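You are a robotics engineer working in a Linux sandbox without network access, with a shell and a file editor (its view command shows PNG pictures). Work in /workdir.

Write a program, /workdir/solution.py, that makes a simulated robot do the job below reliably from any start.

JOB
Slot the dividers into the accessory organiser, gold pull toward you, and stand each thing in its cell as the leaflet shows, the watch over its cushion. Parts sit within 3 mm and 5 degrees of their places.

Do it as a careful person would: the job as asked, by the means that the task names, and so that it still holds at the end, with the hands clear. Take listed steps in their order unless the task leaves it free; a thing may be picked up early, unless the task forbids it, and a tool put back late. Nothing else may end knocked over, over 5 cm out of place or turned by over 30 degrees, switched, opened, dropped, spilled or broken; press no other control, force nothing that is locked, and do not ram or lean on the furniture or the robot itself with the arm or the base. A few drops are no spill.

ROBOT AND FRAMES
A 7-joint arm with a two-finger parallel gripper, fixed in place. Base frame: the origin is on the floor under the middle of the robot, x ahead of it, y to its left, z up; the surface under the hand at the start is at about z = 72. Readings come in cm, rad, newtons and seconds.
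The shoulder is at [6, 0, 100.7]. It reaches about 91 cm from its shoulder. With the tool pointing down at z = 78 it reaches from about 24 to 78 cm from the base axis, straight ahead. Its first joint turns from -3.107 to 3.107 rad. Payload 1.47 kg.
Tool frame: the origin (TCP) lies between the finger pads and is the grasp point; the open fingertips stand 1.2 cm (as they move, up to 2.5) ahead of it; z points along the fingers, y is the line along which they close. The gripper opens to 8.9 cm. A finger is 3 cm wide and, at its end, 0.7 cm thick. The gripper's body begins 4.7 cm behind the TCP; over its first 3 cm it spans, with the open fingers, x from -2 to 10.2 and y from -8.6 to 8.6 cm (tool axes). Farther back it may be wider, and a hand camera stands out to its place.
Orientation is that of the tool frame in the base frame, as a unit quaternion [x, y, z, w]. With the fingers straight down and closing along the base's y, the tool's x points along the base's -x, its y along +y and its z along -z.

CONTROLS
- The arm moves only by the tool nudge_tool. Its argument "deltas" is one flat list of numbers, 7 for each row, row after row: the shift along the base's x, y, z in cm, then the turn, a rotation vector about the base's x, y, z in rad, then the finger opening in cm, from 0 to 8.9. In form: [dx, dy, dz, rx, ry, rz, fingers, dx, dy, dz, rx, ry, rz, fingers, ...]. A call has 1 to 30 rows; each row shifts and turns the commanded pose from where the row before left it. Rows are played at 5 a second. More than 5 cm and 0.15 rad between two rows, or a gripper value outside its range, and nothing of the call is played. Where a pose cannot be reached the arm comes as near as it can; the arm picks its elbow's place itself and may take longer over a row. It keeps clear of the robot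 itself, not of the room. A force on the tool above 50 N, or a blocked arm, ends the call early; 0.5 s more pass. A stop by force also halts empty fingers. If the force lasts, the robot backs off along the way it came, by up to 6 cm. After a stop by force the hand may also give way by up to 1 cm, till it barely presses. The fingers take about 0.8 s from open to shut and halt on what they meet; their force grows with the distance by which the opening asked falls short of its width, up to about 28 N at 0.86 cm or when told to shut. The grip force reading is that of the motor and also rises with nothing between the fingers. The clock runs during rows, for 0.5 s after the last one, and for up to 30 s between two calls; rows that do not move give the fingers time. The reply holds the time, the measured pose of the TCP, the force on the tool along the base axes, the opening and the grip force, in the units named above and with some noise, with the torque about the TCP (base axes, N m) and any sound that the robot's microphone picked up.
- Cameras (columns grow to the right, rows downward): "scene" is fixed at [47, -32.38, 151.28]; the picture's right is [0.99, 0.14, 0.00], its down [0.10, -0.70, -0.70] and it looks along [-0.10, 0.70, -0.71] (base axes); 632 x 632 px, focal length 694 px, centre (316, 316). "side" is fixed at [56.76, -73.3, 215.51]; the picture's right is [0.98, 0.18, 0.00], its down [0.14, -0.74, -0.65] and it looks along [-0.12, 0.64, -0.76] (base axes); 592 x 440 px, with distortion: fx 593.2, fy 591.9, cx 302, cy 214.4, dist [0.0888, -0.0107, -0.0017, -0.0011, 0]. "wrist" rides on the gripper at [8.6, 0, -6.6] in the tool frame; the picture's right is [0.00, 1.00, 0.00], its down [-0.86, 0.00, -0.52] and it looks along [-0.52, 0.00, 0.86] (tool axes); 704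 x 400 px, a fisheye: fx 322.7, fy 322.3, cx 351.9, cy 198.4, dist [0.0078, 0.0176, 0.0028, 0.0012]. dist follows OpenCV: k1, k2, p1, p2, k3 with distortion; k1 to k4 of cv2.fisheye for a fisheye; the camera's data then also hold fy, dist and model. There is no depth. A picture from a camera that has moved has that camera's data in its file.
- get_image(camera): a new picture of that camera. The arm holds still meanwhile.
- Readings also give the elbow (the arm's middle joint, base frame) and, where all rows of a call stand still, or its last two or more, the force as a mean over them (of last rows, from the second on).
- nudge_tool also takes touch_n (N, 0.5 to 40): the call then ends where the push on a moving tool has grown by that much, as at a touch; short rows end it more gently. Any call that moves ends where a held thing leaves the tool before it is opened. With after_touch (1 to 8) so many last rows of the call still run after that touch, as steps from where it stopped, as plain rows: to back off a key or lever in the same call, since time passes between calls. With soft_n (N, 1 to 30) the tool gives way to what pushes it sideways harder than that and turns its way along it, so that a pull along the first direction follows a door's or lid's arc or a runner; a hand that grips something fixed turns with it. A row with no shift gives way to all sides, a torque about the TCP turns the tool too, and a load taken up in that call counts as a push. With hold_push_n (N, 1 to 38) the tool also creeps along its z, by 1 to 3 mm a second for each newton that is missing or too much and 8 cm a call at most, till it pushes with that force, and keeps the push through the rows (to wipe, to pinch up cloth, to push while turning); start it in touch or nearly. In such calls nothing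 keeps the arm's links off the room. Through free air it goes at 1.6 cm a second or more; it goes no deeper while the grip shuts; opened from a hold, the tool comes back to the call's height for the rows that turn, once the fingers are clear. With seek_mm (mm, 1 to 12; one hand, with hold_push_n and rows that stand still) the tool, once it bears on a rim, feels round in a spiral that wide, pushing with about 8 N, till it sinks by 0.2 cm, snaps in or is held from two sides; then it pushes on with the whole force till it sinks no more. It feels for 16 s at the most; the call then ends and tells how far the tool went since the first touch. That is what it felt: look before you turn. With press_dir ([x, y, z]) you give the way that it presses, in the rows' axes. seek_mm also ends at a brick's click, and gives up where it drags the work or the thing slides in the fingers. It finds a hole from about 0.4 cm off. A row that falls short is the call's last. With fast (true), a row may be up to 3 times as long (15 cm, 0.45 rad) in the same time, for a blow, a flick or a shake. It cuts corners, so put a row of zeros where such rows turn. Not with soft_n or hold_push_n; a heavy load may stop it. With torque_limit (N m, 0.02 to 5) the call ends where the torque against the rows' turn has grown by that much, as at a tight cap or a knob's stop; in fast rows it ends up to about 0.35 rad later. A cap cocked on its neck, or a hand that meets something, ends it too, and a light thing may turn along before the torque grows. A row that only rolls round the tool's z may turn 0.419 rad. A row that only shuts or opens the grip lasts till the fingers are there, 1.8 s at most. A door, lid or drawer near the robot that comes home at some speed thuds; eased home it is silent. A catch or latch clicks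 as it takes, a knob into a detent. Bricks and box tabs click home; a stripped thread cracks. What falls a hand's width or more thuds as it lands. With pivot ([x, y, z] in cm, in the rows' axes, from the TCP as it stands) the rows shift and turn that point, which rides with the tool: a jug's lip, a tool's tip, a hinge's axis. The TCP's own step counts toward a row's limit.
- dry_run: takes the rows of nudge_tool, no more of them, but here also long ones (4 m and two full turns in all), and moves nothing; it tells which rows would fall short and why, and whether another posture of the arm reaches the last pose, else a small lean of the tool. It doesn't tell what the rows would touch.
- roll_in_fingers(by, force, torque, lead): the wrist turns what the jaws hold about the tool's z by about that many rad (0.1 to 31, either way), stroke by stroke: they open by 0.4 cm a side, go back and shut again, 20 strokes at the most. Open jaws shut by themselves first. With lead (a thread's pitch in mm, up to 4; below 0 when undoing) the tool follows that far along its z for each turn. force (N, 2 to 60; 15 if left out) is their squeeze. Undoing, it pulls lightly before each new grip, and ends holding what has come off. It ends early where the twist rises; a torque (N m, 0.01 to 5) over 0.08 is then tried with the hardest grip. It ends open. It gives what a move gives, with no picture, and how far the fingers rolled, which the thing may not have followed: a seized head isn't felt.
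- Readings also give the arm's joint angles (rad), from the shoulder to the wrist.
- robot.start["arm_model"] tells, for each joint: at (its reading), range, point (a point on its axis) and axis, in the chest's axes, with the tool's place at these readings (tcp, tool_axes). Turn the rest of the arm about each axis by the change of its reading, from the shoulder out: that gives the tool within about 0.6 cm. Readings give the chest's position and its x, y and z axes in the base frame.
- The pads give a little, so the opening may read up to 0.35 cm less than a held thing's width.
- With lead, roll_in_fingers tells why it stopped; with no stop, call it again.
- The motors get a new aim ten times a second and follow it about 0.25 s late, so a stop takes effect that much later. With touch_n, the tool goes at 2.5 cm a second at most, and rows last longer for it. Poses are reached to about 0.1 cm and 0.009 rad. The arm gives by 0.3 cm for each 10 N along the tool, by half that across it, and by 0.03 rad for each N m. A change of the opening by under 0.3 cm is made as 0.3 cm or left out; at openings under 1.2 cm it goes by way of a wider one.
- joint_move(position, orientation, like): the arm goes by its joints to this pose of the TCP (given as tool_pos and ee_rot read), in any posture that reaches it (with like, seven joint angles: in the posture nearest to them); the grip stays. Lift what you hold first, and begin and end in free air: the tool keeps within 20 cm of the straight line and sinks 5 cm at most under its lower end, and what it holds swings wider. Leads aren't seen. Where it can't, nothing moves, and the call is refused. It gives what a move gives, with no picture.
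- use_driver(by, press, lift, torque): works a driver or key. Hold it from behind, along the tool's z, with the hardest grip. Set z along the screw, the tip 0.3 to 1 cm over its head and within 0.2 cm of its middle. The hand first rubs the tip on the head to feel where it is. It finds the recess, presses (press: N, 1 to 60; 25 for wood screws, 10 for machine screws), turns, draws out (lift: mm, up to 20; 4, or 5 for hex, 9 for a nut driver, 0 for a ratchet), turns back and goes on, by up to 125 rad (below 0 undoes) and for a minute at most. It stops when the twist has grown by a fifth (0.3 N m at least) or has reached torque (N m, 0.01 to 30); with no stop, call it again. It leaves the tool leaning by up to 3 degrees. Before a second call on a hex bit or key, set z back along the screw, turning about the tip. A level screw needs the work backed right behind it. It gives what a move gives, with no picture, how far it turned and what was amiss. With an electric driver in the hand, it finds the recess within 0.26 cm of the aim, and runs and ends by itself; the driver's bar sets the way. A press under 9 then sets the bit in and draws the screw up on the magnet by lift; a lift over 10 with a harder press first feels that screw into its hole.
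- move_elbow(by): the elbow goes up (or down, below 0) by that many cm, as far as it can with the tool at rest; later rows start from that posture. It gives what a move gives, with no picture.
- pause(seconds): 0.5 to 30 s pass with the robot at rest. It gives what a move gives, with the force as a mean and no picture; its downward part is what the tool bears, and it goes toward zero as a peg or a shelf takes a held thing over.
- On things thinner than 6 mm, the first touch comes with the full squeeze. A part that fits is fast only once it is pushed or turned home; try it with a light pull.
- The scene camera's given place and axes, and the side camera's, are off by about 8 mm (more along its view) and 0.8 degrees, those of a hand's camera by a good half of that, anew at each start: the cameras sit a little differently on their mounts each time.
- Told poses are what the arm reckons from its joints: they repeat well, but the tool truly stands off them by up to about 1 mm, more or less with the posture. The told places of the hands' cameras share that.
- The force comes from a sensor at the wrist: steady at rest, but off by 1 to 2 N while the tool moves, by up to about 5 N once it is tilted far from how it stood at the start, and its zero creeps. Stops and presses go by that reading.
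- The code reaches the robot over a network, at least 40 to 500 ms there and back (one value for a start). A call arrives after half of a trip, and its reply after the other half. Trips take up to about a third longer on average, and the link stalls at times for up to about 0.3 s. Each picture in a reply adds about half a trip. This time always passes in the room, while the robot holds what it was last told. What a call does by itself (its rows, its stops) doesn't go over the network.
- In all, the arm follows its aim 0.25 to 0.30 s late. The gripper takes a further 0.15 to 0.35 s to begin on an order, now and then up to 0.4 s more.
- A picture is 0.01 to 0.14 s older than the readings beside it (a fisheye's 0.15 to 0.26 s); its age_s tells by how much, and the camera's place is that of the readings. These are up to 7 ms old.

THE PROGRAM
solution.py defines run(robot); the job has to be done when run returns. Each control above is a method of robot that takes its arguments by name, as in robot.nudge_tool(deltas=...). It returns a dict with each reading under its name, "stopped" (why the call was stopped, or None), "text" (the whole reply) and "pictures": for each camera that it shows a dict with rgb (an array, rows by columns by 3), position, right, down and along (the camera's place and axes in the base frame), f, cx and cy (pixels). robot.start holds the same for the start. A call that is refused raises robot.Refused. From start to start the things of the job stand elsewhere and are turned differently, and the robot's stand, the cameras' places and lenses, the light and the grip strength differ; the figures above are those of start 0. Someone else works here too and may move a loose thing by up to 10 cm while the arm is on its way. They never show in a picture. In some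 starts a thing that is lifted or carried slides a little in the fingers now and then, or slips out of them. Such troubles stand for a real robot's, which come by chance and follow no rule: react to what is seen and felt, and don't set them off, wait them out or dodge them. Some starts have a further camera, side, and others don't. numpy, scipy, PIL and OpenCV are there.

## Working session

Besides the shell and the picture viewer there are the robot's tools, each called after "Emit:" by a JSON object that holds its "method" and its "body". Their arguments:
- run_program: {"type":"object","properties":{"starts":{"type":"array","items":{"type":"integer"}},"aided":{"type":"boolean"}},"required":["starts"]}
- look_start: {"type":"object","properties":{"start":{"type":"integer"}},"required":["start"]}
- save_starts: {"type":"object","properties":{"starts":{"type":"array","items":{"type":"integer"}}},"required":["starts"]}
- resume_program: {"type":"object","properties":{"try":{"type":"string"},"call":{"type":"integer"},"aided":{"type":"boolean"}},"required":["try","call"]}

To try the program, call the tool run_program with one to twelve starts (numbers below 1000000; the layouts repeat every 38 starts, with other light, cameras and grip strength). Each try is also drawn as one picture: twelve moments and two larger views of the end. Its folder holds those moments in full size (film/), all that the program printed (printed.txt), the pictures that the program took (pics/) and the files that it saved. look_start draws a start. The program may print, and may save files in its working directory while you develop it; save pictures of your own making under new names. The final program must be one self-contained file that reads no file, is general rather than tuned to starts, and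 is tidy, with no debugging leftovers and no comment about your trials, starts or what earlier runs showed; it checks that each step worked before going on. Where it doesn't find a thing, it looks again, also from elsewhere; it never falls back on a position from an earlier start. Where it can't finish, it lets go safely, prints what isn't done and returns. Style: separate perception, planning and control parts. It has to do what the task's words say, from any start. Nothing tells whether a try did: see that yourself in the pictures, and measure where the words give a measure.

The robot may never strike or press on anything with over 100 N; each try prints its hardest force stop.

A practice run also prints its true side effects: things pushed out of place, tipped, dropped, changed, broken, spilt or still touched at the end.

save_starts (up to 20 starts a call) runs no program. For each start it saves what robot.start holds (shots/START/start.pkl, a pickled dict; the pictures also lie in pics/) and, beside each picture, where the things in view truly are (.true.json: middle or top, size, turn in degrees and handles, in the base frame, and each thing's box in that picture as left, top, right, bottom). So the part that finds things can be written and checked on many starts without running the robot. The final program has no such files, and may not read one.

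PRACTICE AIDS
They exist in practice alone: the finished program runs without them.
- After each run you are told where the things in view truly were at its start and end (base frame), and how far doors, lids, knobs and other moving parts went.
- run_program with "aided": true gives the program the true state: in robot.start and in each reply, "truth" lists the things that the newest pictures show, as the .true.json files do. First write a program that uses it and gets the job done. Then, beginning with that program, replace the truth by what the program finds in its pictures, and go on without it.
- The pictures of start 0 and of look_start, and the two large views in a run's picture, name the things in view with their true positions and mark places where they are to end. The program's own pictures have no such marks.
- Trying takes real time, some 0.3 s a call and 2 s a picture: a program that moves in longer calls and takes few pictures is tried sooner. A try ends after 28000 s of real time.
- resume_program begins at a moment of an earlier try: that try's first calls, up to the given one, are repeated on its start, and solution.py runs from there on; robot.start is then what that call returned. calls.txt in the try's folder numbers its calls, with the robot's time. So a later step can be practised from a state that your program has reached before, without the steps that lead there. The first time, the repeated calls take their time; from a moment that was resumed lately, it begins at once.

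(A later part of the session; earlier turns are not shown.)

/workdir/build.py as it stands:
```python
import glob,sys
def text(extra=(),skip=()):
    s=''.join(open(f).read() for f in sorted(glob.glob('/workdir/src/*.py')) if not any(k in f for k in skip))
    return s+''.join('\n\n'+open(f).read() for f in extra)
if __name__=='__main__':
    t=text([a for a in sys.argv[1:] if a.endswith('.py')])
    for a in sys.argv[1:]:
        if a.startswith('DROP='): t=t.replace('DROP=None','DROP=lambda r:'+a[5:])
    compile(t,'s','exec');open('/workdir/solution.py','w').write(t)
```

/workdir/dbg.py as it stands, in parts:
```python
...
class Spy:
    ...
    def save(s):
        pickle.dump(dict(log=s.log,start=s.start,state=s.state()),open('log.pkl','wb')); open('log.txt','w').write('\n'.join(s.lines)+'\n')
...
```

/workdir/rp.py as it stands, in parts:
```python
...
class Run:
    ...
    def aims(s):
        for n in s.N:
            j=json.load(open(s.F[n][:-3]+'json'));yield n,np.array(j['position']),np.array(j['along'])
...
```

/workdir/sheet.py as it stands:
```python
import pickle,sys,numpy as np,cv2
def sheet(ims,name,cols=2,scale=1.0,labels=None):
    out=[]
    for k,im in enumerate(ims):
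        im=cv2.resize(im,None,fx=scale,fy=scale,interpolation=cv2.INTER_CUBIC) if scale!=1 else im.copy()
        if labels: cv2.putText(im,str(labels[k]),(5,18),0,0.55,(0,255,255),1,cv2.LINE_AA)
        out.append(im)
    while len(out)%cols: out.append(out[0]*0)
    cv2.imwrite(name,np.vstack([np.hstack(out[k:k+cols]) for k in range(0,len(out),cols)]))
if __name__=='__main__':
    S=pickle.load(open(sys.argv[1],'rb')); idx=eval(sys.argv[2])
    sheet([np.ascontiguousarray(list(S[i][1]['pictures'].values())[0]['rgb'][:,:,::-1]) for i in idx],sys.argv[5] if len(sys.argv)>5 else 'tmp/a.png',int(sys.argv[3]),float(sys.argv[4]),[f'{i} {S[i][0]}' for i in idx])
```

```bash
cd /workdir && python3 chk.py <<'E'
173 30.0 37.4 75.0 -46 32.6 40.0 75.7 -46 32.8 35.3 75.7 -136 28.2 35.6 75.7 -46 28.0 40.3 75.7 44 30.0 47.1 76.2 -45 34.8 42.1 77.8 134 39.8 37.0 76.2 -45 25.5 42.9 77.8 -67 30.4 37.9 77.2 145 35.1 32.8 77.8 1 21.2 38.4 76.5 44 25.9 33.5 76.5 170 30.9 28.5 76.5 -136 30.2 37.7 78.3 -46 -46
175 41.6 44.2 75.0 -45 39.8 42.4 75.7 135 44.5 42.2 75.7 -135 44.2 46.8 75.7 135 39.5 47.1 75.7 -135 41.4 54.0 76.2 -45 46.5 49.0 77.8 45 51.3 44.2 76.2 -42 36.9 49.5 77.8 141 42.1 44.5 77.2 64 46.9 39.7 77.8 -161 32.7 45.2 76.5 135 37.7 40.3 76.5 159 42.7 35.2 76.5 -45 41.9 44.4 78.3 -45 -45
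180 29.8 54.1 75.0 -45 32.5 56.7 75.7 135 27.9 57.1 75.7 -135 28.1 52.4 75.7 135 32.7 52.1 75.7 -135 29.7 63.9 76.2 -45 34.7 59.0 77.8 -45 39.6 54.1 76.2 -44 25.3 59.6 77.8 17 30.3 54.5 77.2 102 35.2 49.7 77.8 75 21.0 55.0 76.5 135 25.8 50.1 76.5 106 30.9 45.2 76.5 45 30.3 54.5 78.3 -46 -45
182 32.4 46.4 75.0 -45 30.6 44.7 75.7 -45 35.3 44.4 75.7 -135 35.0 49.1 75.7 -45 30.3 49.4 75.7 -135 32.2 56.1 76.2 -45 37.1 51.4 77.8 -45 42.1 46.4 76.2 -44 27.9 52.0 77.8 129 32.8 46.8 77.2 -10 37.7 42.0 77.8 89 23.4 47.5 76.5 -135 28.4 42.5 76.5 109 33.5 37.7 76.5 -45 32.6 46.8 78.3 -45 -45
184 32.9 45.4 75.0 -46 35.6 48.1 75.7 -46 35.8 43.4 75.7 -136 31.2 43.7 75.7 -46 30.9 48.4 75.7 -136 33.0 55.3 76.2 -45 37.8 50.2 77.8 44 42.7 45.1 76.2 -46 28.5 50.8 77.8 127 33.4 45.8 77.2 115 38.2 41.0 77.8 -116 24.0 46.6 76.5 44 29.0 41.6 76.5 59 33.9 36.6 76.5 133 33.2 45.8 78.3 -46 -45
186 29.1 43.0 75.0 -45 31.7 45.7 75.7 135 32.1 40.9 75.7 -135 27.3 41.2 75.7 135 27.1 45.9 75.7 -135 28.9 52.7 76.2 -44 33.9 47.8 77.8 135 39.0 42.9 76.2 -44 24.5 48.4 77.8 140 29.6 43.3 77.2 -52 34.4 38.7 77.8 164 20.3 43.9 76.5 45 25.2 38.9 76.5 -132 30.2 34.1 76.5 136 29.4 43.2 78.3 -43 -45
188 25.1 53.5 75.0 -45 27.7 56.2 75.7 135 28.0 51.5 75.7 -135 23.3 51.8 75.7 135 23.1 56.5 75.7 -135 25.0 63.2 76.2 -44 30.0 58.4 77.8 -45 34.9 53.5 76.2 -45 20.6 59.0 77.8 126 25.6 54.1 77.2 -116 30.6 49.0 77.8 36 16.1 54.5 76.5 45 21.2 49.6 76.5 13 26.1 44.7 76.5 134 25.4 53.8 78.3 -45 -45
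E
cp solution.py tmp/solution_030.py; cp -r src tmp/src_030; ls runs/030_start181 runs/030_start181/pics | head -80; cat src/h_*.py src/i_*.py
```

```text
173 tray-board yaw 0.0 worst white 0.23 cm dz 0.0 yaw 1.0 ['white 0.23']
175 tray-board yaw 0.0 worst red 0.24 cm dz 0.0 yaw 3.0 ['red 0.24']
180 tray-board yaw 0.0 worst watch 0.25 cm dz 0.0 yaw 1.0 ['watch 0.25']
182 tray-board yaw 0.0 worst scent 0.21 cm dz 0.0 yaw 1.0 ['scent 0.21', 'red 0.19']
184 tray-board yaw -1.0 worst white 0.19 cm dz 0.0 yaw 1.0 []
186 tray-board yaw 0.0 worst white 0.22 cm dz 0.0 yaw 2.0 ['white 0.22']
188 tray-board yaw 0.0 worst cushion 0.15 cm dz 0.0 yaw 1.0 []
runs/030_start181:
calls.txt
film
film.png
pics
printed.txt
solution.py

runs/030_start181/pics:
000_scene.json
000_scene.png
000_side.json
000_side.png
000_wrist.json
000_wrist.png
002_wrist.json
002_wrist.png
007_wrist.json
007_wrist.png
010_wrist.json
010_wrist.png
015_wrist.json
015_wrist.png
017_wrist.json
017_wrist.png
020_wrist.json
020_wrist.png
025_wrist.json
025_wrist.png
027_wrist.json
027_wrist.png
032_wrist.json
032_wrist.png
035_wrist.json
035_wrist.png
037_wrist.json
037_wrist.png
042_wrist.json
042_wrist.png
047_wrist.json
047_wrist.png
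049_wrist.json
049_wrist.png
052_wrist.json
052_wrist.png
055_wrist.json
055_wrist.png
073_wrist.json
073_wrist.png
078_wrist.json
078_wrist.png
082_wrist.json
082_wrist.png
087_wrist.json
087_wrist.png
089_wrist.json
089_wrist.png
092_wrist.json
092_wrist.png
102_wrist.json
102_wrist.png
122_wrist.json
122_wrist.png
124_wrist.json
124_wrist.png
126_wrist.json
126_wrist.png
129_wrist.json
129_wrist.png
131_wrist.json
131_wrist.png
133_wrist.json
133_wrist.png
135_wrist.json
135_wrist.png
138_wrist.json
138_wrist.png
142_wrist.json
142_wrist.png
147_wrist.json


FULL_OPENING = 8.9
CARRY_HEIGHT = 9.0  # over the board: above the tallest thing
FRONT_STRIP = -5.0  # nearer to the robot than this y on the board, what is dropped may roll off the table
MOST_LEAN = 62 * DEG
GAPS = (1.1, 0.6, 0.35, 0.2)  # between a part and each open finger


class Shape:
    """Several solids that move as one, set up for quick distances."""

    def __init__(self, solids):
        most = max(len(s.planes) for s in solids)
        planes = np.array([np.resize(s.planes, (most, 4)) for s in solids]).transpose(1, 0, 2)
        self.normals, self.offsets = planes[..., :3].reshape(-1, 3), planes[..., 3, None]
        self.corners = np.vstack([s.points for s in solids])
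        self.low, self.high = self.corners.min(0) - 2, self.corners.max(0) + 2

    def distance(self, pose, points):
        """From the shape at a pose to the nearest of the points; 2 if none is nearer."""
        local = pose.local(points)
        local = local[np.all((local > self.low) & (local < self.high), 1)].astype(np.float32)
        planes = (self.normals @ local.T).reshape(*self.offsets.shape[:2], -1) + self.offsets
        return float(planes.max(0).min(initial=2.0))


@cache
def _hand_shape(opening):
    wrist = Solid(np.vstack([circle(r, z, 8) for r, z in ((5.0, -8.5), (6.5, -14), (6.5, -30))]))
    return Shape([*finger_solids(opening), box((-2.2, 2.2), (-4.3, 4.3), (-9, -4.7)),
                  box((0, 10.2), (-2.5, 2.5), (-10, -4.7)), wrist])


def hand_shape(opening):
    return _hand_shape(round(min(opening, FULL_OPENING) * 20) / 20)


@cache
def crate(kind):
    return Shape([box(*zip(kind.points.min(0), kind.points.max(0)))])


@dataclass(eq=False)
class Grasp:
    tool: Pose  # in the part's frame
    width: float
    cost: float = 0.0
    sink: float = 0.0  # how much further the fingers feel their way, down to what the part lies on


def hold_grasps(hold):
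    """The grasps in which the pads bear on enough of a hold."""
    tip, axis = fingertip_lead(hold.width), np.arange(hold.low + 0.025, hold.high, 0.05)[:, None] * Z
    for pitch in np.array(hold.pitches) * DEG:
        R = pointing_down(0) @ turn(pitch * Y)
        spacing = 0.45 if pitch and hold.high > 2 else 0.225
        for depth in (1.0, 0.2) if 0.5 < abs(np.sin(pitch)) < 0.94 else (1.0,):
            for height in np.arange(hold.high + 0.6, hold.low - 0.6, -spacing):
                tool = Pose(R, height * Z - (tip - depth) * R[:, 2])
                x, _, z = tool.local(axis).T
                bearing = 0.05 * np.sum((np.abs(x) < 1.4) & (z < tip) & (z > tip - 3.8))
                if bearing >= 0.75:
                    yield Grasp(hold.axis @ tool, hold.width, hold.cost + min(abs(pitch) / 0.5, 2) + 0.5 * (1 - depth)
                                + 1.2 * max(0, 1.8 - bearing) + 0.1 * max(0, 2.6 - bearing))


def edge_grasps(kind):
    """Grasps on the long edges of a divider that lies flat, with the fingertips just above it."""
    for x, pitch, flip in itertools.product(np.linspace(-8, 8, 13), np.arange(-24, 25, 12) * DEG, (0, np.pi)):
        R = turn(np.pi / 2 * X) @ turn(pitch * Y) @ turn(flip * Z)
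        reach = fingertip_lead(DIVIDER_HEIGHT) + 0.3 + 1.5 * abs(np.tan(pitch))
        cost = 3 + 0.15 * abs(x) + 3 * abs(pitch)
        yield Grasp(Pose(R, kind.middle + x * X - reach * R[:, 2]), DIVIDER_HEIGHT, cost, 1.0)


@cache
def grasp_families(kind):
    """All grasps of a kind, best first. Those of one family differ only by a turn about the part's axis."""
    def fits(grasp):
        return all(hand_shape(grasp.width + 0.3).distance(grasp.tool @ Pose(p=d * Z), kind.skin) > 0.02
                   for d in (0.4, -2))
    count = 1 if kind is TRAY else kind.symmetry if kind.symmetry > 1 else 24
    spins, families = [Pose.flat(0, 0, 0, 2 * np.pi * k / count) for k in range(count)], []
    for grasp in itertools.chain(*map(hold_grasps, kind.holds), edge_grasps(kind) if kind.plate else ()):
        if kind.symmetry == 1 or fits(grasp):
            family = [replace(grasp, tool=spin @ grasp.tool) for spin in spins]
            families.append(list(filter(fits, family)) if kind.symmetry == 1 else family)
    return sorted(filter(None, families), key=lambda family: family[0].cost)


@cache
def exact_families(kind):
    """The same, for moves after which a buckle or a watch face has to point the right way."""
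    families = grasp_families(kind)
    return [[grasp] for family in families for grasp in family] if kind.symmetry == 1 else families


class Room:
    """What the hand has to keep clear of: the ground, and points on the things that stand on it."""

    def __init__(self, board, skins):
        self.board, self.points = board, np.vstack([np.empty((0, 3)), *skins])

    def around(self, point, radius):
        return Room(self.board, [self.points[np.linalg.norm(self.points - point, axis=1) < radius]])

    def headroom(self, shape, pose):
        corners = pose.apply(shape.corners)
        return (corners[:, 2] - ground_under(self.board, corners, 0.6)).min()

    def clearance(self, shape, pose):
        return min(shape.distance(pose, self.points), self.headroom(shape, pose))


@dataclass
class Contact:
    """The hand at a part that is picked up or set down."""
    grasp: Grasp
    tool: Pose
    opening: float
    leeway: float
    cost: float


@dataclass(eq=False)
class Site:
    """A part's pose, now or to come, with the ways in which the hand can get at it there."""
    kinematics: Kinematics
    room: Room
    kind: Kind
    pose: Pose
    least: float  # leeway that the fingers need
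    failed: list  # tool poses at which a grip went wrong
    gaps: tuple = GAPS

    def __post_init__(self):
        self.room = self.room.around(self.pose.p, 42)
        self.safe = self.room.board.pose.p[2] + CARRY_HEIGHT
        self.rise = max(self.safe - self.pose.apply(self.kind.points)[:, 2].min(), 3.0)
        self.rated = {}

    @cached_property
    def flat(self):
        """The pose of a divider after it has tipped flat about its lower edge, if it lies nearly so."""
        _, up, slope = self.pose.R[2]
        if abs(slope) > 0.75 * abs(up):
            return None
        tipped = self.pose.turned(np.arctan(slope / up) * self.pose.R[:, 0], self.pose.apply(self.kind.middle))
        return tipped.shifted(-abs(slope) * DIVIDER_HEIGHT / 2 * Z)

    def tool_for(self, grasp):
        """For a grasp on a divider's edges, both fingertips have to come down to the ground together."""
        return (self.flat if grasp.sink else self.pose) @ grasp.tool

    @cached_property
    def reached(self):
        """The grasps that the arm can come to, withdraw from and lift."""
        grasps = [g for family in grasp_families(self.kind) for g in family
                  if (not g.sink or self.flat) and self.pose.R[2] @ g.tool.R[:, 2] < -np.cos(MOST_LEAN)]
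        if not grasps:
            return set()
        tools = list(map(self.tool_for, grasps))
        joints, reached = self.kinematics.solve([*tools, *map(self.withdrawn, tools), *map(self.lifted, tools)])
        reached = reached.reshape(3, -1).all(0) & (np.ptp(joints.reshape(3, -1, 7), axis=0).max(1) < 1.3)
        return set(itertools.compress(grasps, reached))

    def withdrawn(self, tool):
        return tool @ Pose(p=-Z * np.clip((self.safe + 1.5 - tool.p[2]) / -tool.R[2, 2], 4.0, 12.0))

    def lifted(self, tool):
        return tool.shifted(self.rise * Z)

    def contact(self, grasp):
        """The safest opening for a grasp here, or None if there is none."""
        if grasp not in self.rated:
            self.rated[grasp] = self._rate(grasp) if grasp in self.reached else None
        return self.rated[grasp]

    def _rate(self, grasp):
        tool, shut = self.tool_for(grasp), hand_shape(grasp.width)
        headroom = self.room.headroom(shut, tool)
        if headroom < 0.25 or shut.distance(tool, self.room.points) < self.least:
            return None
        leeway, opening = -1.0, None
        for gap in self.gaps:
            if gap > leeway:
                spread = hand_shape(grasp.width + 2 * gap)
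                free = min(spread.distance(tool, self.room.points), gap, 2 * self.room.headroom(spread, tool) + 0.2)
                if free > leeway:
                    leeway, opening = free, min(grasp.width + 2 * gap, FULL_OPENING)
        if leeway < self.least:
            return None
        on_the_way = [(hand_shape(opening), tool @ Pose(p=-3 * Z)), (hand_shape(opening), self.withdrawn(tool)),
                      (shut, tool.shifted(3 * Z)), (shut, self.lifted(tool))]
        if any(shape.distance(pose, self.room.points) < min(leeway, 0.4) - 0.05 for shape, pose in on_the_way):
            return None
        lean = np.arccos(-tool.R[2, 2].clip(-1, 1))
        failures = sum(np.linalg.norm(tool.p - other.p) < 1.5 and abs(tool.R[:, 1] @ other.R[:, 1]) > 0.94
                       for other in self.failed)
        cost = ((lean / 0.7) ** 2 + 2.5 * max(0, 0.5 - leeway) + 0.3 * max(0, 1.0 - leeway)
                + 1.5 * max(0, 0.5 - headroom))
        return Contact(grasp, tool, opening, leeway, cost + 0.8 * failures)

    def best(self, family, prefer):
        """The best contact of a family of grasps, rather one with the tool turned as preferred."""
        def cost(contact):
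            return contact.cost + 0.03 * (3 - np.trace(prefer.T @ contact.tool.R))
        return min(filter(None, map(self.contact, family)), key=cost, default=None)


@dataclass
class Transfer:
    """Take a part from one site to another."""
    body: Body
    source: Site
    take: Contact
    target: Site
    put: Contact
    cost: float
    final: bool  # whether the target is the part's place in the organiser


class Mover:
    """Plans the moves of one part, as if some others were gone."""

    def __init__(self, kinematics, scene, body, gone=()):
        self.kinematics, self.scene, self.body, self.kind = kinematics, scene, body, body.kind
        others = scene.bodies(body, *gone)
        self.room = Room(scene.board, [b.skin for b in others])
        fixtures = (scene.tray, *scene.holders, *scene.seated())
        self.loose = Room(scene.board,
                          [b.skin for b in others if b not in fixtures and (self.kind, b.kind) != (WATCH, CUSHION)])
        self.source = self.site(body.pose)

    def site(self, pose, least=0.0, gaps=GAPS):
        return Site(self.kinematics, self.room, self.kind, pose, least, self.scene.failed_grips, gaps)

    def margin(self, pose):
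        """How far loose things are from the way straight down to a pose."""
        shape = Shape(self.kind.solids)
        return min(shape.distance(pose.shifted(height * Z), self.loose.points) for height in (0.5, 2, 4, 6))

    def between(self, source, target, families=grasp_families, limit=np.inf, final=False):
        """The cheapest transfer between two sites, if one costs less than the limit."""
        best, away = None, pointing_down(self.scene.board.pose.yaw + np.pi / 2)
        outward = pointing_down(self.kinematics.bearing(source.pose.p))
        tighter = target if final else source
        for family in families(self.kind):
            if family[0].cost >= limit:
                break
            if (not any(map(tighter.contact, family)) or source.reached.isdisjoint(family)
                    or not (put := target.best(family, away))):
                continue
            cost = family[0].cost + put.cost * (2 if final else 1)
            if cost < limit and (take := source.best(family, outward)) and cost + take.cost < limit:
                limit = cost + take.cost
                best = Transfer(self.body, source, take, target, put, limit, final)
        return best

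    # ---- places to put it down on the way

    def open_poses(self, yaw, roll, count):
        """Poses on the board with room all round, in easy reach and rather near the part."""
        board, R = self.scene.board.pose, turn((self.scene.board.pose.yaw + yaw * DEG) * Z) @ turn(roll * DEG * X)
        corners = (self.kind.points - self.kind.middle) @ R.T
        spots = Plan(board, BOARD_HALF - 3.5, 1.0).points().reshape(-1, 3)
        rims = spots[:, None] + resample(corners[ConvexHull(corners[:, :2]).vertices] * (1, 1, 0), 16)[0]
        free = KDTree(self.room.points[:, :2]).query(rims[..., :2])[0].min(1)
        range_off = np.abs(np.linalg.norm((spots - self.kinematics.shoulder)[:, :2], axis=1) - 48)
        merit = np.minimum(free, 5.5) - 0.2 * np.maximum(range_off - 10, 0)
        merit -= 0.02 * np.linalg.norm(spots - self.body.middle, axis=1)
        merit -= 0.2 * np.maximum(FRONT_STRIP - board.local(spots)[:, 1], 0)
        merit[(free < 1.5) | np.any(np.abs(board.local(rims)[..., :2]) > BOARD_HALF - 1, (1, 2))] = -np.inf
        poses = []
        while len(poses) < count and merit.max() > -np.inf:
            spot = spots[merit.argmax()]
            poses.append(Pose(R, spot - corners[:, 2].min() * Z - R @ self.kind.middle))
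            merit[np.linalg.norm(spots - spot, axis=1) < 6] = -np.inf
        return poses

    def open_sites(self, yaws, roll, count):
        ranks = itertools.zip_longest(*(self.open_poses(yaw, roll, count) for yaw in yaws))
        return [self.site(pose, 0.3) for rank in ranks for pose in rank if pose]

    @cached_property
    def stands(self):
        return self.open_sites({0: (0,), 1: (0, 50, -50, 100, -100), 2: (0, 90), 4: (0, 45)}[self.kind.symmetry], 0, 4)
< truncated lines 377-387 >
...        outward = unit(np.array([*signs, 0.0]))
            R = np.column_stack([np.cross(Z, outward), Z, outward])
            middle = np.r_[signs * TRAY_HALF, TRAY_HEIGHT + DIVIDER_THICKNESS / 2] - 5 * outward + offset * R[:, 0]
            poses.append(self.scene.tray.pose @ Pose(R, middle - R @ self.kind.middle))
        scoops = [(pose, self.scooping(pose)) for pose in poses if self.margin(pose) > 1]
        rated = [(scoop.cost - 2 * min(scoop.take.leeway, 1.2), pose) for pose, scoop in scoops if scoop]
        return [self.site(pose) for _, pose in sorted(rated, key=lambda r: r[0])]

    # ---- moves

    def to_any(self, source, targets):
        return next(filter(None, (self.between(source, target) for target in targets)), None)

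    def straight_to(self, target):
        return self.between(self.source, target, exact_families, final=True)

    def toward(self, target):
        """The move to the part's place, or the first of two by way of a stand if that is much safer."""
        best = self.straight_to(target)
        limit = best.cost - 1.5 if best else np.inf
        if limit < 3 or (best and self.kind.plate):
            return best
        for k, stand in enumerate(self.stands):
            onward = self.between(stand, target, exact_families, limit, True)
            if first := onward and self.between(self.source, stand, exact_families, limit - onward.cost):
                best, limit = first, first.cost + onward.cost
            if best and k >= 2:
                break
        return best

    def scooping(self, pose):
        """A move that stands up a divider whose top edge juts out: the lower finger tips it into the grip."""
        if abs(pose.R[2, 2]) > 0.4:
            return None
        up, angle = pose.R[:, 1] * np.sign(pose.R[2, 1]), 31 * DEG - np.arcsin(pose.R[2, 2])
        tipping = angle * np.cross(pose.R[:, 2], up)
        tipped = pose.turned(tipping, pose.apply(DIVIDER_HEIGHT * Z))
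        tipped = tipped.shifted(DIVIDER_HEIGHT * np.tan(angle) * turn(tipping) @ up)
        return self.to_any(self.site(tipped, 0.3, (2.5,)), self.stands)

    def raising(self, source):
        """A move that stands the part up in the open; for a flat divider, the next of two that do."""
        move = self.to_any(source, self.stands)
        if self.kind.plate:
            return move or self.scooping(source.pose) or self.to_any(source, self.shelves)
        return move

    def laying(self):
        """A move that lays the part down in the open, so that it can be raised from there."""
        for bed in self.beds:
            targets = [bed]
            if self.kind.plate:  # held by its faces, it is let go aslant and falls flat
                top_edge = bed.pose.apply((0, -0.2, DIVIDER_HEIGHT))
                targets.append(self.site(bed.pose.turned(45 * DEG * bed.pose.R[:, 0], top_edge)))
            if (move := self.to_any(self.source, targets)) and self.raising(bed):
                return move
        return None

    def fetching_out(self):
        """A move that takes a part which stands on its head in a cell into the open, just as it is."""
        if self.body.pose.tilt < 150 * DEG or not self.scene.in_organiser(self.body):
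            return None
        return self.to_any(self.source, self.open_sites((0, 90), 180, 2))

    def advance(self, step):
        """The part's own next move toward its place."""
        goal, tumbled = self.scene.goal(step), step in self.scene.tumbled
        if self.margin(self.body.pose) < -0.5 or self.margin(goal) < -0.1:
            return None
        move = None if tumbled else self.toward(self.site(goal))
        if not move and (tumbled or self.body.pose.tilt > 25 * DEG):
            return self.raising(self.source) or self.fetching_out() or self.laying()
        return move

    def aside(self, point):
        """A move that takes the part well away from a point."""
        def far(sites):
            return [site for site in sites
                    if np.linalg.norm(site.pose.apply(self.kind.middle) - point) > 8 + self.kind.reach]
        if self.margin(self.body.pose) < -0.5:
            return None
        return self.to_any(self.source, far(self.stands)) or self.to_any(self.source, far(self.beds))


# Views all over the board: the camera's x and y on it, then heading, pitch and roll in degrees.
# The spread of turns and leans is what shows how the camera sits on its mount.
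SURVEY = [(-32, -6, 160, 20, 0), (-20, 6, 90, 20, 0), (-4, -14, -20, -15, 0), (2, 10, 90, 35, 0),
          (14, -18, -10, 0, 30), (22, -8, 30, 20, 0), (24, 18, 90, 25, 0), (48, 10, 90, 10, 30),
          (48, -4, 10, -10, 0), (36, -14, 170, 15, -30), (26, 4, 190, 20, 0), (6, -2, 170, -15, 0)]
SURVEY_HEIGHT = 29.0  # over the board: above the leaflet


class Planner:
    def __init__(self, kinematics, scene):
        self.kinematics, self.scene = kinematics, scene

    def room(self, *without):
        return Room(self.scene.board, [body.skin for body in self.scene.bodies(*without)])

    def roomy(self, pose):
        """Whether the hand may sway by a few cm at a pose."""
        room, spread = self.room(), hand_shape(FULL_OPENING)
        return all(room.clearance(spread, pose.shifted(3 * way)) > 1 for way in (X, -X, Y, -Y, -Z))

    # ---- where to look from

    def survey_poses(self, shift=(0, 0)):
        board, poses = self.scene.board.pose, []
        for x, y, heading, pitch, roll in SURVEY:
            R = pointing_down(board.yaw + heading * DEG) @ turn(pitch * DEG * Y) @ turn(roll * DEG * X)
            place = board.apply((x + shift[0], y + shift[1], SURVEY_HEIGHT)) - R @ CAMERA_MOUNT.p * (1, 1, 0)
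            tries = [Pose(R, place + d * self.kinematics.inward(place))
                     for d in (0, 4, -4, 8, -8, 12, -12, 16, 20, 24, 28)]
            poses += [pose for pose, ok in zip(tries, self.kinematics.reaches(tries)) if ok][:1]
        return poses

    def viewpoint(self, target, heading, offset):
        """A free tool pose with the camera as near as may be to an offset (ahead, aside, up) from a target."""
        wish, tries = target + turn(heading * Z) @ offset, []
        for pull, rise, spin, off_axis in itertools.product((0, 3, 6, 10, 15, -5, -10), (0, 5),
                                                            (0, 25, -25, 55, -55, 90, -90, 140, -140), (None, 36)):
            eye = wish + pull * self.kinematics.inward(wish) + rise * Z
            upright = pointing_down(heading + spin * DEG)
            x, y, z = (target - eye) @ upright
            fore, side = np.arctan2(-x, z), np.arctan2(y, np.hypot(x, z))
            pitch = (np.clip(fore, 14 * DEG, 32 * DEG) if off_axis is None else off_axis * DEG) - fore
            R = upright @ turn(pitch * Y) @ turn((np.clip(side, -0.5, 0.5) - side) * X)
            tries.append((abs(pull) / 5 + rise / 4 + abs(spin) / 60 + abs(pitch), Pose(R, eye - R @ CAMERA_MOUNT.p)))
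        poses = [pose for _, pose in sorted(tries, key=lambda t: t[0])]
        room, spread = self.room(), hand_shape(FULL_OPENING)
        low = self.scene.board.pose.p[2] + CARRY_HEIGHT - 0.5
        free = (pose for pose, ok in zip(poses, self.kinematics.reaches(poses))
                if ok and pose.apply(spread.corners)[:, 2].min() > low and room.clearance(spread, pose) > 1.5)
        return next(free, None)

    def close_views(self, body):
        """Poses from which to measure a body."""
        heading = self.kinematics.bearing(body.middle)
        if body.kind is TRAY:
            offsets = [(13, 9, 23), (13, -9, 23), (1, 0, 25)]
            heading = self.scene.board.pose.yaw + np.pi / 2
        elif body.kind.plate:
            offsets = [(10, 6, 19), (-6, -6, 19)]
            heading += wrap(np.arctan2(body.pose.R[1, 0], body.pose.R[0, 0]) + np.pi / 2 - heading, np.pi)
        else:
            offsets = [(5.5, 7.5, 17.5), (5.5, -7.5, 17.5)]
        poses = [self.viewpoint(body.middle, heading, np.array(o, float)) for o in offsets]
        if body.kind is WATCH and self.scene.parts.index(body) in self.scene.tumbled:
            dial = np.arctan2(-body.pose.R[1, 1], -body.pose.R[0, 1])
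            poses += [self.viewpoint(body.middle, dial, np.array([15.0, side, 16.0])) for side in (-4, 4)]
        return [pose for pose in poses if pose]

    # ---- how to get there

    def gauge(self, opening, load):
        """A function that gives the free room at a tool pose. A load is a body with its pose in the tool frame."""
        room, shapes = self.room(*([load[0]] if load else [])), [(hand_shape(opening), Pose())]
        if load:
            shapes.append((crate(load[0].kind), load[1]))
        return lambda pose: min(room.clearance(shape, pose @ place) for shape, place in shapes)

    def way_up(self, start, end, opening, load):
        """Poses that raise a load; from near the table's edge it is first brought inward, if there is room."""
        board, clearance, line = self.scene.board.pose, self.gauge(opening, load), self.kinematics.line
        for inward, aside in itertools.product(np.arange(FRONT_STRIP - board.local(start.p)[1], 2, -3),
                                               (0, 4, -4, 8, -8)):
            shift = board.R @ (aside, inward, 0)
            poses = line(start, start.shifted(shift), 1.5) + line(start.shifted(shift), end.shifted(shift), 2.0)
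            if all(clearance(pose) > 0.8 for pose in poses) and self.kinematics.reaches(poses).all():
                return poses
        return line(start, end, 2.0)

    def route(self, start, end, opening, load=None):
        """Poses that lead from start to end through free air."""
        clearance = self.gauge(opening, load)

        def stepped_back(pose, rise, pull):
            lean = lean_and_heading(pose.R)[0] * min(pull / 16, 1)
            return pose.turned(-lean).shifted(rise * Z + pull * self.kinematics.inward(pose.p))
        needed, rated = min(1.9 if load else 1.3, clearance(start), clearance(end)) - 0.05, []
        for rise, pull in ((0, 0), (3, 0), (3, 6), (7, 3), (7, 12), (3, -8), (14, 8), (14, 20), (20, 14)):
            detour = [stepped_back(start, rise, pull), stepped_back(end, rise, pull)] if rise else []
            stops = [start, *detour, end]
            poses = [pose for a, b in zip(stops, stops[1:])
                     for pose in self.kinematics.line(a, b, 2.5 if load else 4.5)]
            joints, _ = self.kinematics.solve(poses)
            beyond = np.mean((joints[:, 3] < 0.45) | (joints[:, 3] > 3.05) | (np.abs(joints[:, 6]) > 3.0))
            flaw = 5 * max(0, needed - min(map(clearance, poses))) + 3 * beyond
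            if not flaw:
                return poses
            rated.append((flaw + 0.01 * rise, poses))
        return min(rated, key=lambda r: r[0])[1]

    # ---- how to move a part

    def mover(self, body, gone=()):
        return Mover(self.kinematics, self.scene, body, gone)

    def touch_up(self, step):
        """A move that sets a part down again at its place."""
        mover = self.mover(self.scene.parts[step])
        if mover.margin(mover.body.pose) < -0.5:
            return None
        return mover.straight_to(mover.site(self.scene.goal(step)))

    def transfer(self, step):
        """The next move toward a step's goal: one of its own part, or one that takes a neighbour out of the way."""
        scene, body = self.scene, self.scene.parts[step]
        if move := self.mover(body).advance(step):
            return move
        ends = np.array([body.middle, scene.goal(step).apply(body.kind.middle)])
        near = [(scene.in_place(k), np.linalg.norm(ends - part.middle, axis=1).min(), part)
                for k, part in enumerate(scene.parts) if part and part is not body and part not in scene.seated()]
        near = [part for placed, distance, part in sorted(near, key=lambda n: n[1] + 4 * n[0])
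                if distance < body.kind.reach + 10]
        for count in range(1, min(len(near), 5) + 1):
            if self.mover(body, near[:count]).advance(step):
                clearings = (self.mover(other).aside(body.middle) for other in reversed(near[:count]))
                return next(filter(None, clearings), None)
        return None

    # ---- how to turn the organiser

    def turning(self):
        """A grip on a wall and the tool poses that turn the organiser's pull toward the robot, just off the board."""
        tray, board = self.scene.tray, self.scene.board.pose
        room, start = self.room(tray, *self.scene.contents()), board.inv() @ tray.pose
        points = board.local(room.points)

        def margin(states, lift):
            abreast = (points[:, 2] > lift - 0.8) & (points[:, 2] < lift + 5)
            flat = np.unique((points[abreast, :2] * 2).round() / 2, axis=0)
            x, y = (flat[np.abs(flat[:, 0]) < 32] - states[:, None, :2]).transpose(2, 0, 1)
            c, s = np.cos(states[:, 2:]), np.sin(states[:, 2:])
            u, v = np.abs(c * x + s * y), c * y - s * x
            walls = np.maximum(u - TRAY_HALF[0], np.abs(v) - TRAY_HALF[1])
            return np.minimum(walls, np.maximum(u - 2.1, np.abs(v + TRAY_HALF[1]) - 1.3)).min(1, initial=9.0)

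        def sweep(*stops):
            return np.vstack([np.linspace(a, b, 2 + int(max(np.linalg.norm((b - a)[:2]) / 2, abs(b - a)[2] / 0.1)))[1:]
                              for a, b in itertools.pairwise(np.array(stops, float))])
        spots = np.array(list(itertools.product(np.arange(-8, 8.1), np.arange(-8, 6.1), [0])))
        end = spots[np.argmax(np.minimum(margin(spots, 0), 5) - 0.25 * np.linalg.norm(spots - Y, axis=1))]
        source = self.mover(tray).site(tray.pose, 0.2)
        takes = sorted(filter(None, map(source.contact, source.reached)), key=lambda t: t.cost + t.grasp.cost)[:40]
        for lift, yaw in itertools.product((0.5, 4.0, CARRY_HEIGHT),
                                           (start.yaw, start.yaw - np.copysign(2 * np.pi, start.yaw))):
            first = (*start.p[:2], yaw)
            ways = [sweep(first, (x, y, a * yaw), (x, y, (1 - a) * yaw), end) for x, y, _ in spots[::2]
                    for a in (1, 0.75, 0.5)]
            least = min(1.2, margin(np.array([first]), lift)[0] - 0.3)
            margins = [margin(way, lift).min() for way in ways]
            best = int(np.argmax([min(m, 2.5) - 0.01 * len(way) for m, way in zip(margins, ways)]))
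            if margins[best] < least:
                continue
            for take in takes:
                tools = [board @ Pose.flat(x, y, start.p[2] + lift, a) @ take.grasp.tool for x, y, a in ways[best]]
                joints, reached = self.kinematics.solve([take.tool, *tools])
                if (reached.all() and np.abs(np.diff(joints, axis=0)).max() < 1
                        and all(room.clearance(hand_shape(TRAY_WALL), tool) > 0.7 for tool in tools)):
                    return source, take, lift, tools
        return None
```

View /workdir/runs/030_start181/film.png

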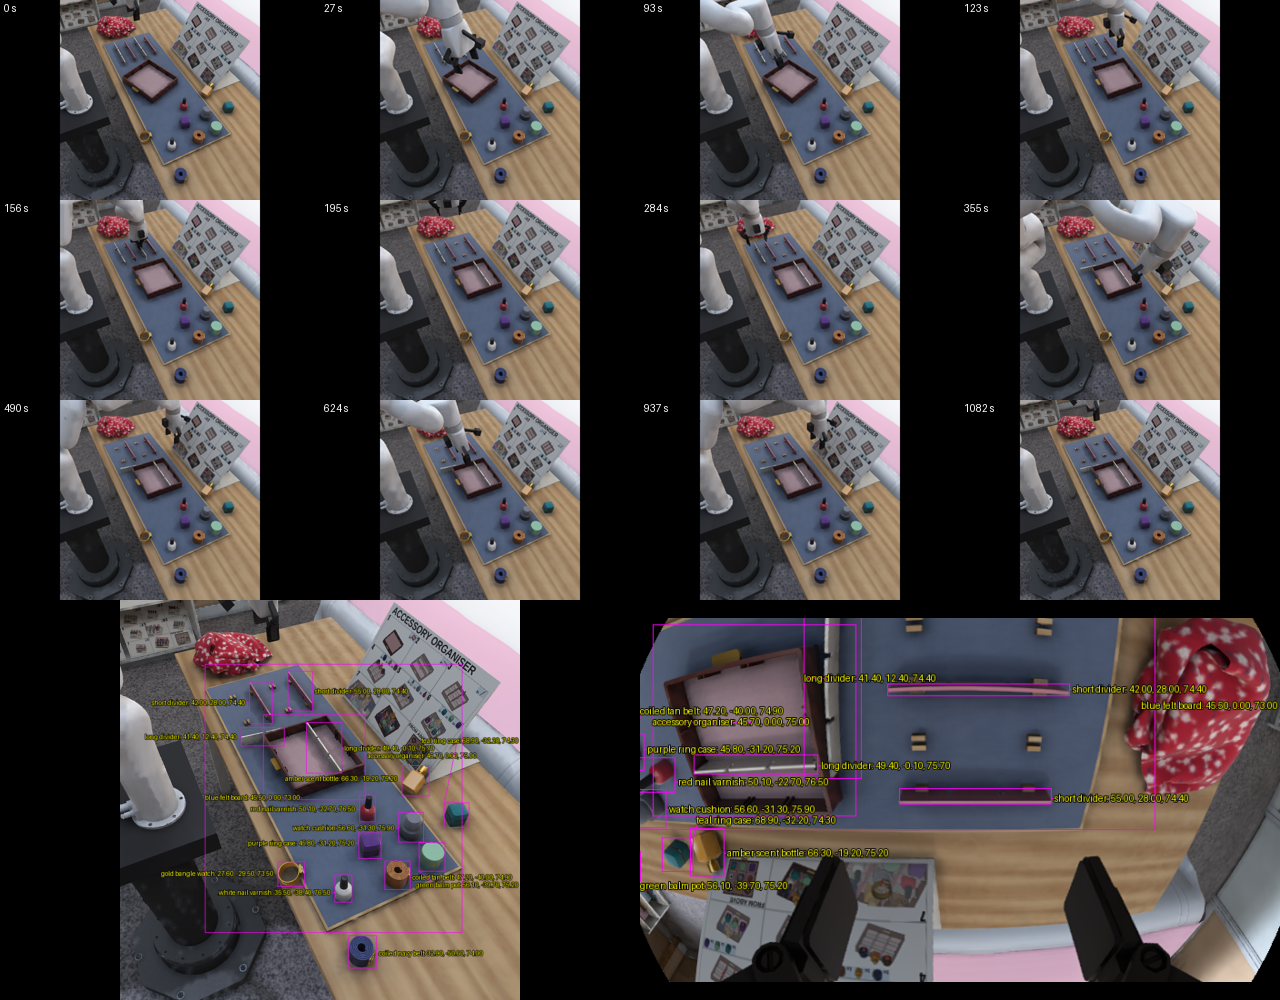

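```bash
cd /workdir && cat rp.py; sed -n '/def open_sites/,/def shelves/p' src/h_*.py; grep -n "DIVIDER\|HOLDERS" src/b_*.py; ls runs/030_start181/pics/*.png | tail -30; tail -5 runs/030_start181/calls.txt | cut -c1-200
```

```text
"""replay helpers for plain runs"""
from dev import *
import json
def loadpic(f): return dict(json.load(open(f[:-3]+'json')),rgb=np.ascontiguousarray(cv2.imread(f)[:,:,::-1]))
class Run:
    def __init__(s,start):
        s.run=sorted(glob.glob(f'runs/*_start{start}'))[-1];s.F={int(os.path.basename(f).split('_')[0]):f for f in glob.glob(s.run+'/pics/*_wrist.png')};s.N=sorted(s.F)[1:]
        c=s.run+'/scene0.pkl';S=s.S=Scene();sh=np.array([6,0,100.7])
        if os.path.exists(c):
            S.mount_error,S.balance,b,l=pickle.load(open(c,'rb'));S.board=Body(BOARD,Pose(*b));S.leaflet=Body(LEAFLET_STAND,Pose(*l))
        else:
            S.board=find_board([View(loadpic(f)) for f in glob.glob(s.run+'/pics/000_s*.png')],sh,TABLE_HEIGHT)
            S.calibrate([View(loadpic(s.F[n]),8.9) for n in s.N[:12]],sh)
            pickle.dump((S.mount_error,S.balance,(S.board.pose.R,S.board.pose.p),(S.leaflet.pose.R,S.leaflet.pose.p)),open(c,'wb'))
    def views(s,ns): return [View(loadpic(s.F[n]),8.9,s.S.mount_error,s.S.balance) for n in ns]
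    def aims(s):
        for n in s.N:
            j=json.load(open(s.F[n][:-3]+'json'));yield n,np.array(j['position']),np.array(j['along'])
    def filled(s,x,y,yaw):
        S=s.S;R=turn(yaw*DEG*Z);S.tray=Body(TRAY,Pose(R,np.array([x,y,72.9])+R@(0,0.65,0)))
        S.parts=[Body(k,S.tray.pose@p) for k,p in LEAFLET_STEPS];S.divided=True;S.holders=[Body(HOLDERS,S.board.pose@Pose(p=(-28,0,0)))];return S
def line(b): return b and f'{b.kind.name} {b.score:.2f} seen {b.seen:.1f} {b.middle.round(1)} tilt {b.pose.tilt/DEG:.0f}'
    def open_sites(self, yaws, roll, count):
        ranks = itertools.zip_longest(*(self.open_poses(yaw, roll, count) for yaw in yaws))
        return [self.site(pose, 0.3) for rank in ranks for pose in rank if pose]

    @cached_property
    def stands(self):
        return self.open_sites({0: (0,), 1: (0, 50, -50, 100, -100), 2: (0, 90), 4: (0, 45)}[self.kind.symmetry], 0, 4)

    @cached_property
    def beds(self):
        return self.open_sites((90, 270, 45, 315, 135, 225, 0, 180), 90, 2)

    @cached_property
    def shelves(self):
14:DIVIDER_HEIGHT, DIVIDER_THICKNESS = 3.0, 0.4
118:    y = (-DIVIDER_THICKNESS / 2, DIVIDER_THICKNESS / 2)
119:    low, high = (0, DIVIDER_HEIGHT / 2), (DIVIDER_HEIGHT / 2, DIVIDER_HEIGHT)
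124:    holds = [Hold(0.3, DIVIDER_HEIGHT, DIVIDER_THICKNESS, Pose(p=x * X), 0.25 * abs(x))
155:HOLDERS = Kind('holders', [box((x - 0.85, x + 0.85), (-0.85, 0.85), (0, 1.1)) for x in (-6.5, 6.5)])
158:LONG_DIVIDER = divider('long divider', 'white', 10.2, CELL[0] / 2, True)
159:SHORT_DIVIDER = divider('short divider', 'rose', 9.0, CELL[1] / 2, False)
164:    (LONG_DIVIDER, cell(0, 0.5)), (LONG_DIVIDER, cell(0, -0.5)),
165:    (SHORT_DIVIDER, cell(-0.5, 0).turned(np.pi / 2 * Z)), (SHORT_DIVIDER, cell(0.5, 0).turned(np.pi / 2 * Z)),
173:DIVIDER_STEPS, THING_STEPS = range(4), range(4, len(LEAFLET_STEPS))
174:RESTS_ON = {SHORT_DIVIDER: LONG_DIVIDER, WATCH: CUSHION}
runs/030_start181/pics/454_wrist.png
runs/030_start181/pics/456_wrist.png
runs/030_start181/pics/458_wrist.png
runs/030_start181/pics/462_wrist.png
runs/030_start181/pics/466_wrist.png
runs/030_start181/pics/470_wrist.png
runs/030_start181/pics/472_wrist.png
runs/030_start181/pics/474_wrist.png
runs/030_start181/pics/477_wrist.png
runs/030_start181/pics/479_wrist.png
runs/030_start181/pics/482_wrist.png
runs/030_start181/pics/486_wrist.png
runs/030_start181/pics/488_wrist.png
runs/030_start181/pics/492_wrist.png
runs/030_start181/pics/494_wrist.png
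runs/030_start181/pics/496_wrist.png
runs/030_start181/pics/500_wrist.png
runs/030_start181/pics/502_wrist.png
runs/030_start181/pics/507_wrist.png
runs/030_start181/pics/511_wrist.png
runs/030_start181/pics/513_wrist.png
runs/030_start181/pics/517_wrist.png
runs/030_start181/pics/522_wrist.png
runs/030_start181/pics/524_wrist.png
runs/030_start181/pics/526_wrist.png
runs/030_start181/pics/530_wrist.png
runs/030_start181/pics/534_wrist.png
runs/030_start181/pics/537_wrist.png
runs/030_start181/pics/539_wrist.png
runs/030_start181/pics/541_wrist.png
490 1073.5 s nudge_tool
491 1073.6 s get_image
492 1075.5 s nudge_tool
493 1075.6 s get_image
494 1081.6 s nudge_tool
```

```bash
cd /workdir && cat dev.py | head -40; cat > tmp/t181.py <<'E'
import sys;sys.path.insert(0,'/workdir')
from rp import *
r=Run(181)
A=list(r.aims())
for n,p,a in A[-60:]: print(n,p.round(0),a.round(2))
from PIL import Image
ns=[n for n,p,a in A[-60:] if p[2]<97 and 0<p[1]<25][-6:]
m=Image.new('RGB',(1408,1200))
for k,n in enumerate(ns): m.paste(Image.open(r.F[n]),(704*(k%2),400*(k//2)))
m.save('tmp/a.png');print(ns)
E
python3 tmp/t181.py | tail -45
```

```text
import build,pickle,sys,time,types
open('/workdir/tmp/sol.py','w').write(build.text());sys.path.insert(0,'/workdir/tmp')
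import sol
from sol import *
from sheet import sheet
np.set_printoptions(precision=2,suppress=True,linewidth=200)
NAMES={'coiled tan belt':0,'amber scent bottle':1,'coiled navy belt':2,'red nail varnish':3,'watch cushion':4,'white nail varnish':5,'purple ring case':6,'green balm pot':7,'teal ring case':8,'gold bangle watch':9}
THINGS=[k for k,_ in LEAFLET_STEPS[4:]]
def kind_of(t):
    n=t['name']
    return THINGS[NAMES[n]] if n in NAMES else {'accessory organiser':TRAY,'long divider':LONG_DIVIDER,'short divider':SHORT_DIVIDER}.get(n)
def true_body(t,kind=None):
    k=kind or kind_of(t);R=turn(t['yaw']*DEG*Z)
    off={'organiser':-0.65,'watch':-0.25}.get(k.name,0)
    return Body(k,Pose(R,np.array(t['centre'])-R@(k.middle+off*Y)))
def overlay(view,bodies,r=None,size=310,at=None,gamma=0.7):
    im=(255*(view.rgb[:,:,::-1]/255.)**gamma).astype('u1')
    if r:
        c=view.project(bodies[0].middle if at is None else at);s=size/(2*r);o=c-r
        im=cv2.warpAffine(im,np.array([[s,0,-o[0]*s],[0,s,-o[1]*s]]),(size,size),flags=cv2.INTER_CUBIC)
    else:
        s=size;o=np.zeros(2);im=cv2.warpAffine(im,np.array([[s,0,0],[0,s,0.]]),(int(im.shape[1]*s),int(im.shape[0]*s)),flags=cv2.INTER_CUBIC)
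    for b in bodies:
        p,_,so,_,_=outline(b.kind,b.pose.local(view.eye),4/322)
        uv=view.project(b.pose.apply(p))
        for q,k,ok in zip(uv,so,view.sees(uv)):
            if ok: cv2.circle(im,((q-o)*s*16).astype(int),14,(0,255,0) if k>=0 else (255,255,0),-1,cv2.LINE_AA,4)
    return im
import os,glob
def survey(run):
    S=pickle.load(open(run+'/survey.pkl','rb'))
    V=[View(s['pic'],s['width']) for s in S['shots']]
    f=run+'/cal.pkl'
    if not os.path.exists(f): pickle.dump(calibrate_mount(V),open(f,'wb'))
    e,cloud=pickle.load(open(f,'rb'))
    for v in V: v.correct(e,np.zeros(3))
    T={}
    for s in S['shots']:
        for t in s['truth'] or []: T[(t['name'],tuple(t['centre']))]=t
    return S['start'],V,cloud,list(T.values()),e
415 [ 49. -26. 111.] [ 0.03 -0.19 -0.98]
419 [ 43.  -6. 106.] [-0.12 -0.71 -0.69]
424 [59.  9. 98.] [-0.52 -0.   -0.86]
426 [59. -9. 98.] [-0.52 -0.   -0.86]
428 [ 47.  -0. 100.] [-0.33 -0.   -0.94]
430 [73. 17. 91.] [-0.49 -0.01 -0.87]
432 [63.  6. 91.] [-0.22  0.3  -0.93]
435 [59.  9. 98.] [-0.51 -0.   -0.86]
437 [59. -9. 98.] [-0.51 -0.   -0.86]
439 [ 47.  -0. 100.] [-0.33 -0.   -0.94]
441 [ 44.  27. 111.] [-0.07 -0.18 -0.98]
446 [ 56.  15. 111.] [-0.2  -0.   -0.98]
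448 [ 36.  -1. 106.] [ 0.25  0.68 -0.69]
452 [ 60.  -7. 112.] [ 0.07 -0.   -1.  ]
454 [ 32. -19. 108.] [ 0.51  0.44 -0.74]
456 [ 42. -27. 111.] [-0.1   0.17 -0.98]
458 [ 68. -29. 111.] [-0.11 -0.   -0.99]
462 [ 52. -44. 109.] [-0.38  0.43 -0.82]
466 [ 46. -53. 107.] [-0.12  0.65 -0.75]
470 [ 37. -41. 110.] [ 0.37 -0.38 -0.85]
472 [ 51. -29. 111.] [ 0.03 -0.19 -0.98]
474 [ 48. -11. 106.] [-0.12 -0.71 -0.69]
477 [72. 10. 93.] [-0.49 -0.01 -0.87]
479 [62. -2. 93.] [-0.14  0.06 -0.99]
482 [ 34.  36. 111.] [-0.07 -0.18 -0.98]
486 [ 46.  24. 111.] [-0.19 -0.   -0.98]
488 [ 26.   8. 106.] [ 0.25  0.68 -0.69]
492 [ 50.   2. 112.] [ 0.07  0.   -1.  ]
494 [ 26. -10. 108.] [ 0.51  0.44 -0.74]
496 [ 32. -18. 111.] [-0.09  0.17 -0.98]
500 [ 58. -20. 112.] [-0.11 -0.   -0.99]
502 [ 50. -44. 109.] [-0.38  0.42 -0.82]
507 [ 36. -44. 107.] [-0.11  0.65 -0.75]
511 [ 30. -39. 110.] [ 0.37 -0.38 -0.85]
513 [ 44. -22. 111.] [ 0.03 -0.19 -0.98]
517 [ 38.  -2. 106.] [-0.13 -0.71 -0.69]
522 [59.  9. 98.] [-0.52  0.   -0.86]
524 [59. -9. 98.] [-0.52  0.   -0.86]
526 [ 47.   0. 100.] [-0.33 -0.   -0.94]
530 [72. 17. 93.] [-0.49 -0.02 -0.87]
534 [62.  6. 93.] [-0.13  0.06 -0.99]
537 [59.  9. 98.] [-0.52  0.   -0.86]
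539 [59. -9. 98.] [-0.52  0.   -0.86]
541 [ 47.  -0. 100.] [-0.33 -0.   -0.94]
[383, 430, 432, 477, 530, 534]
```

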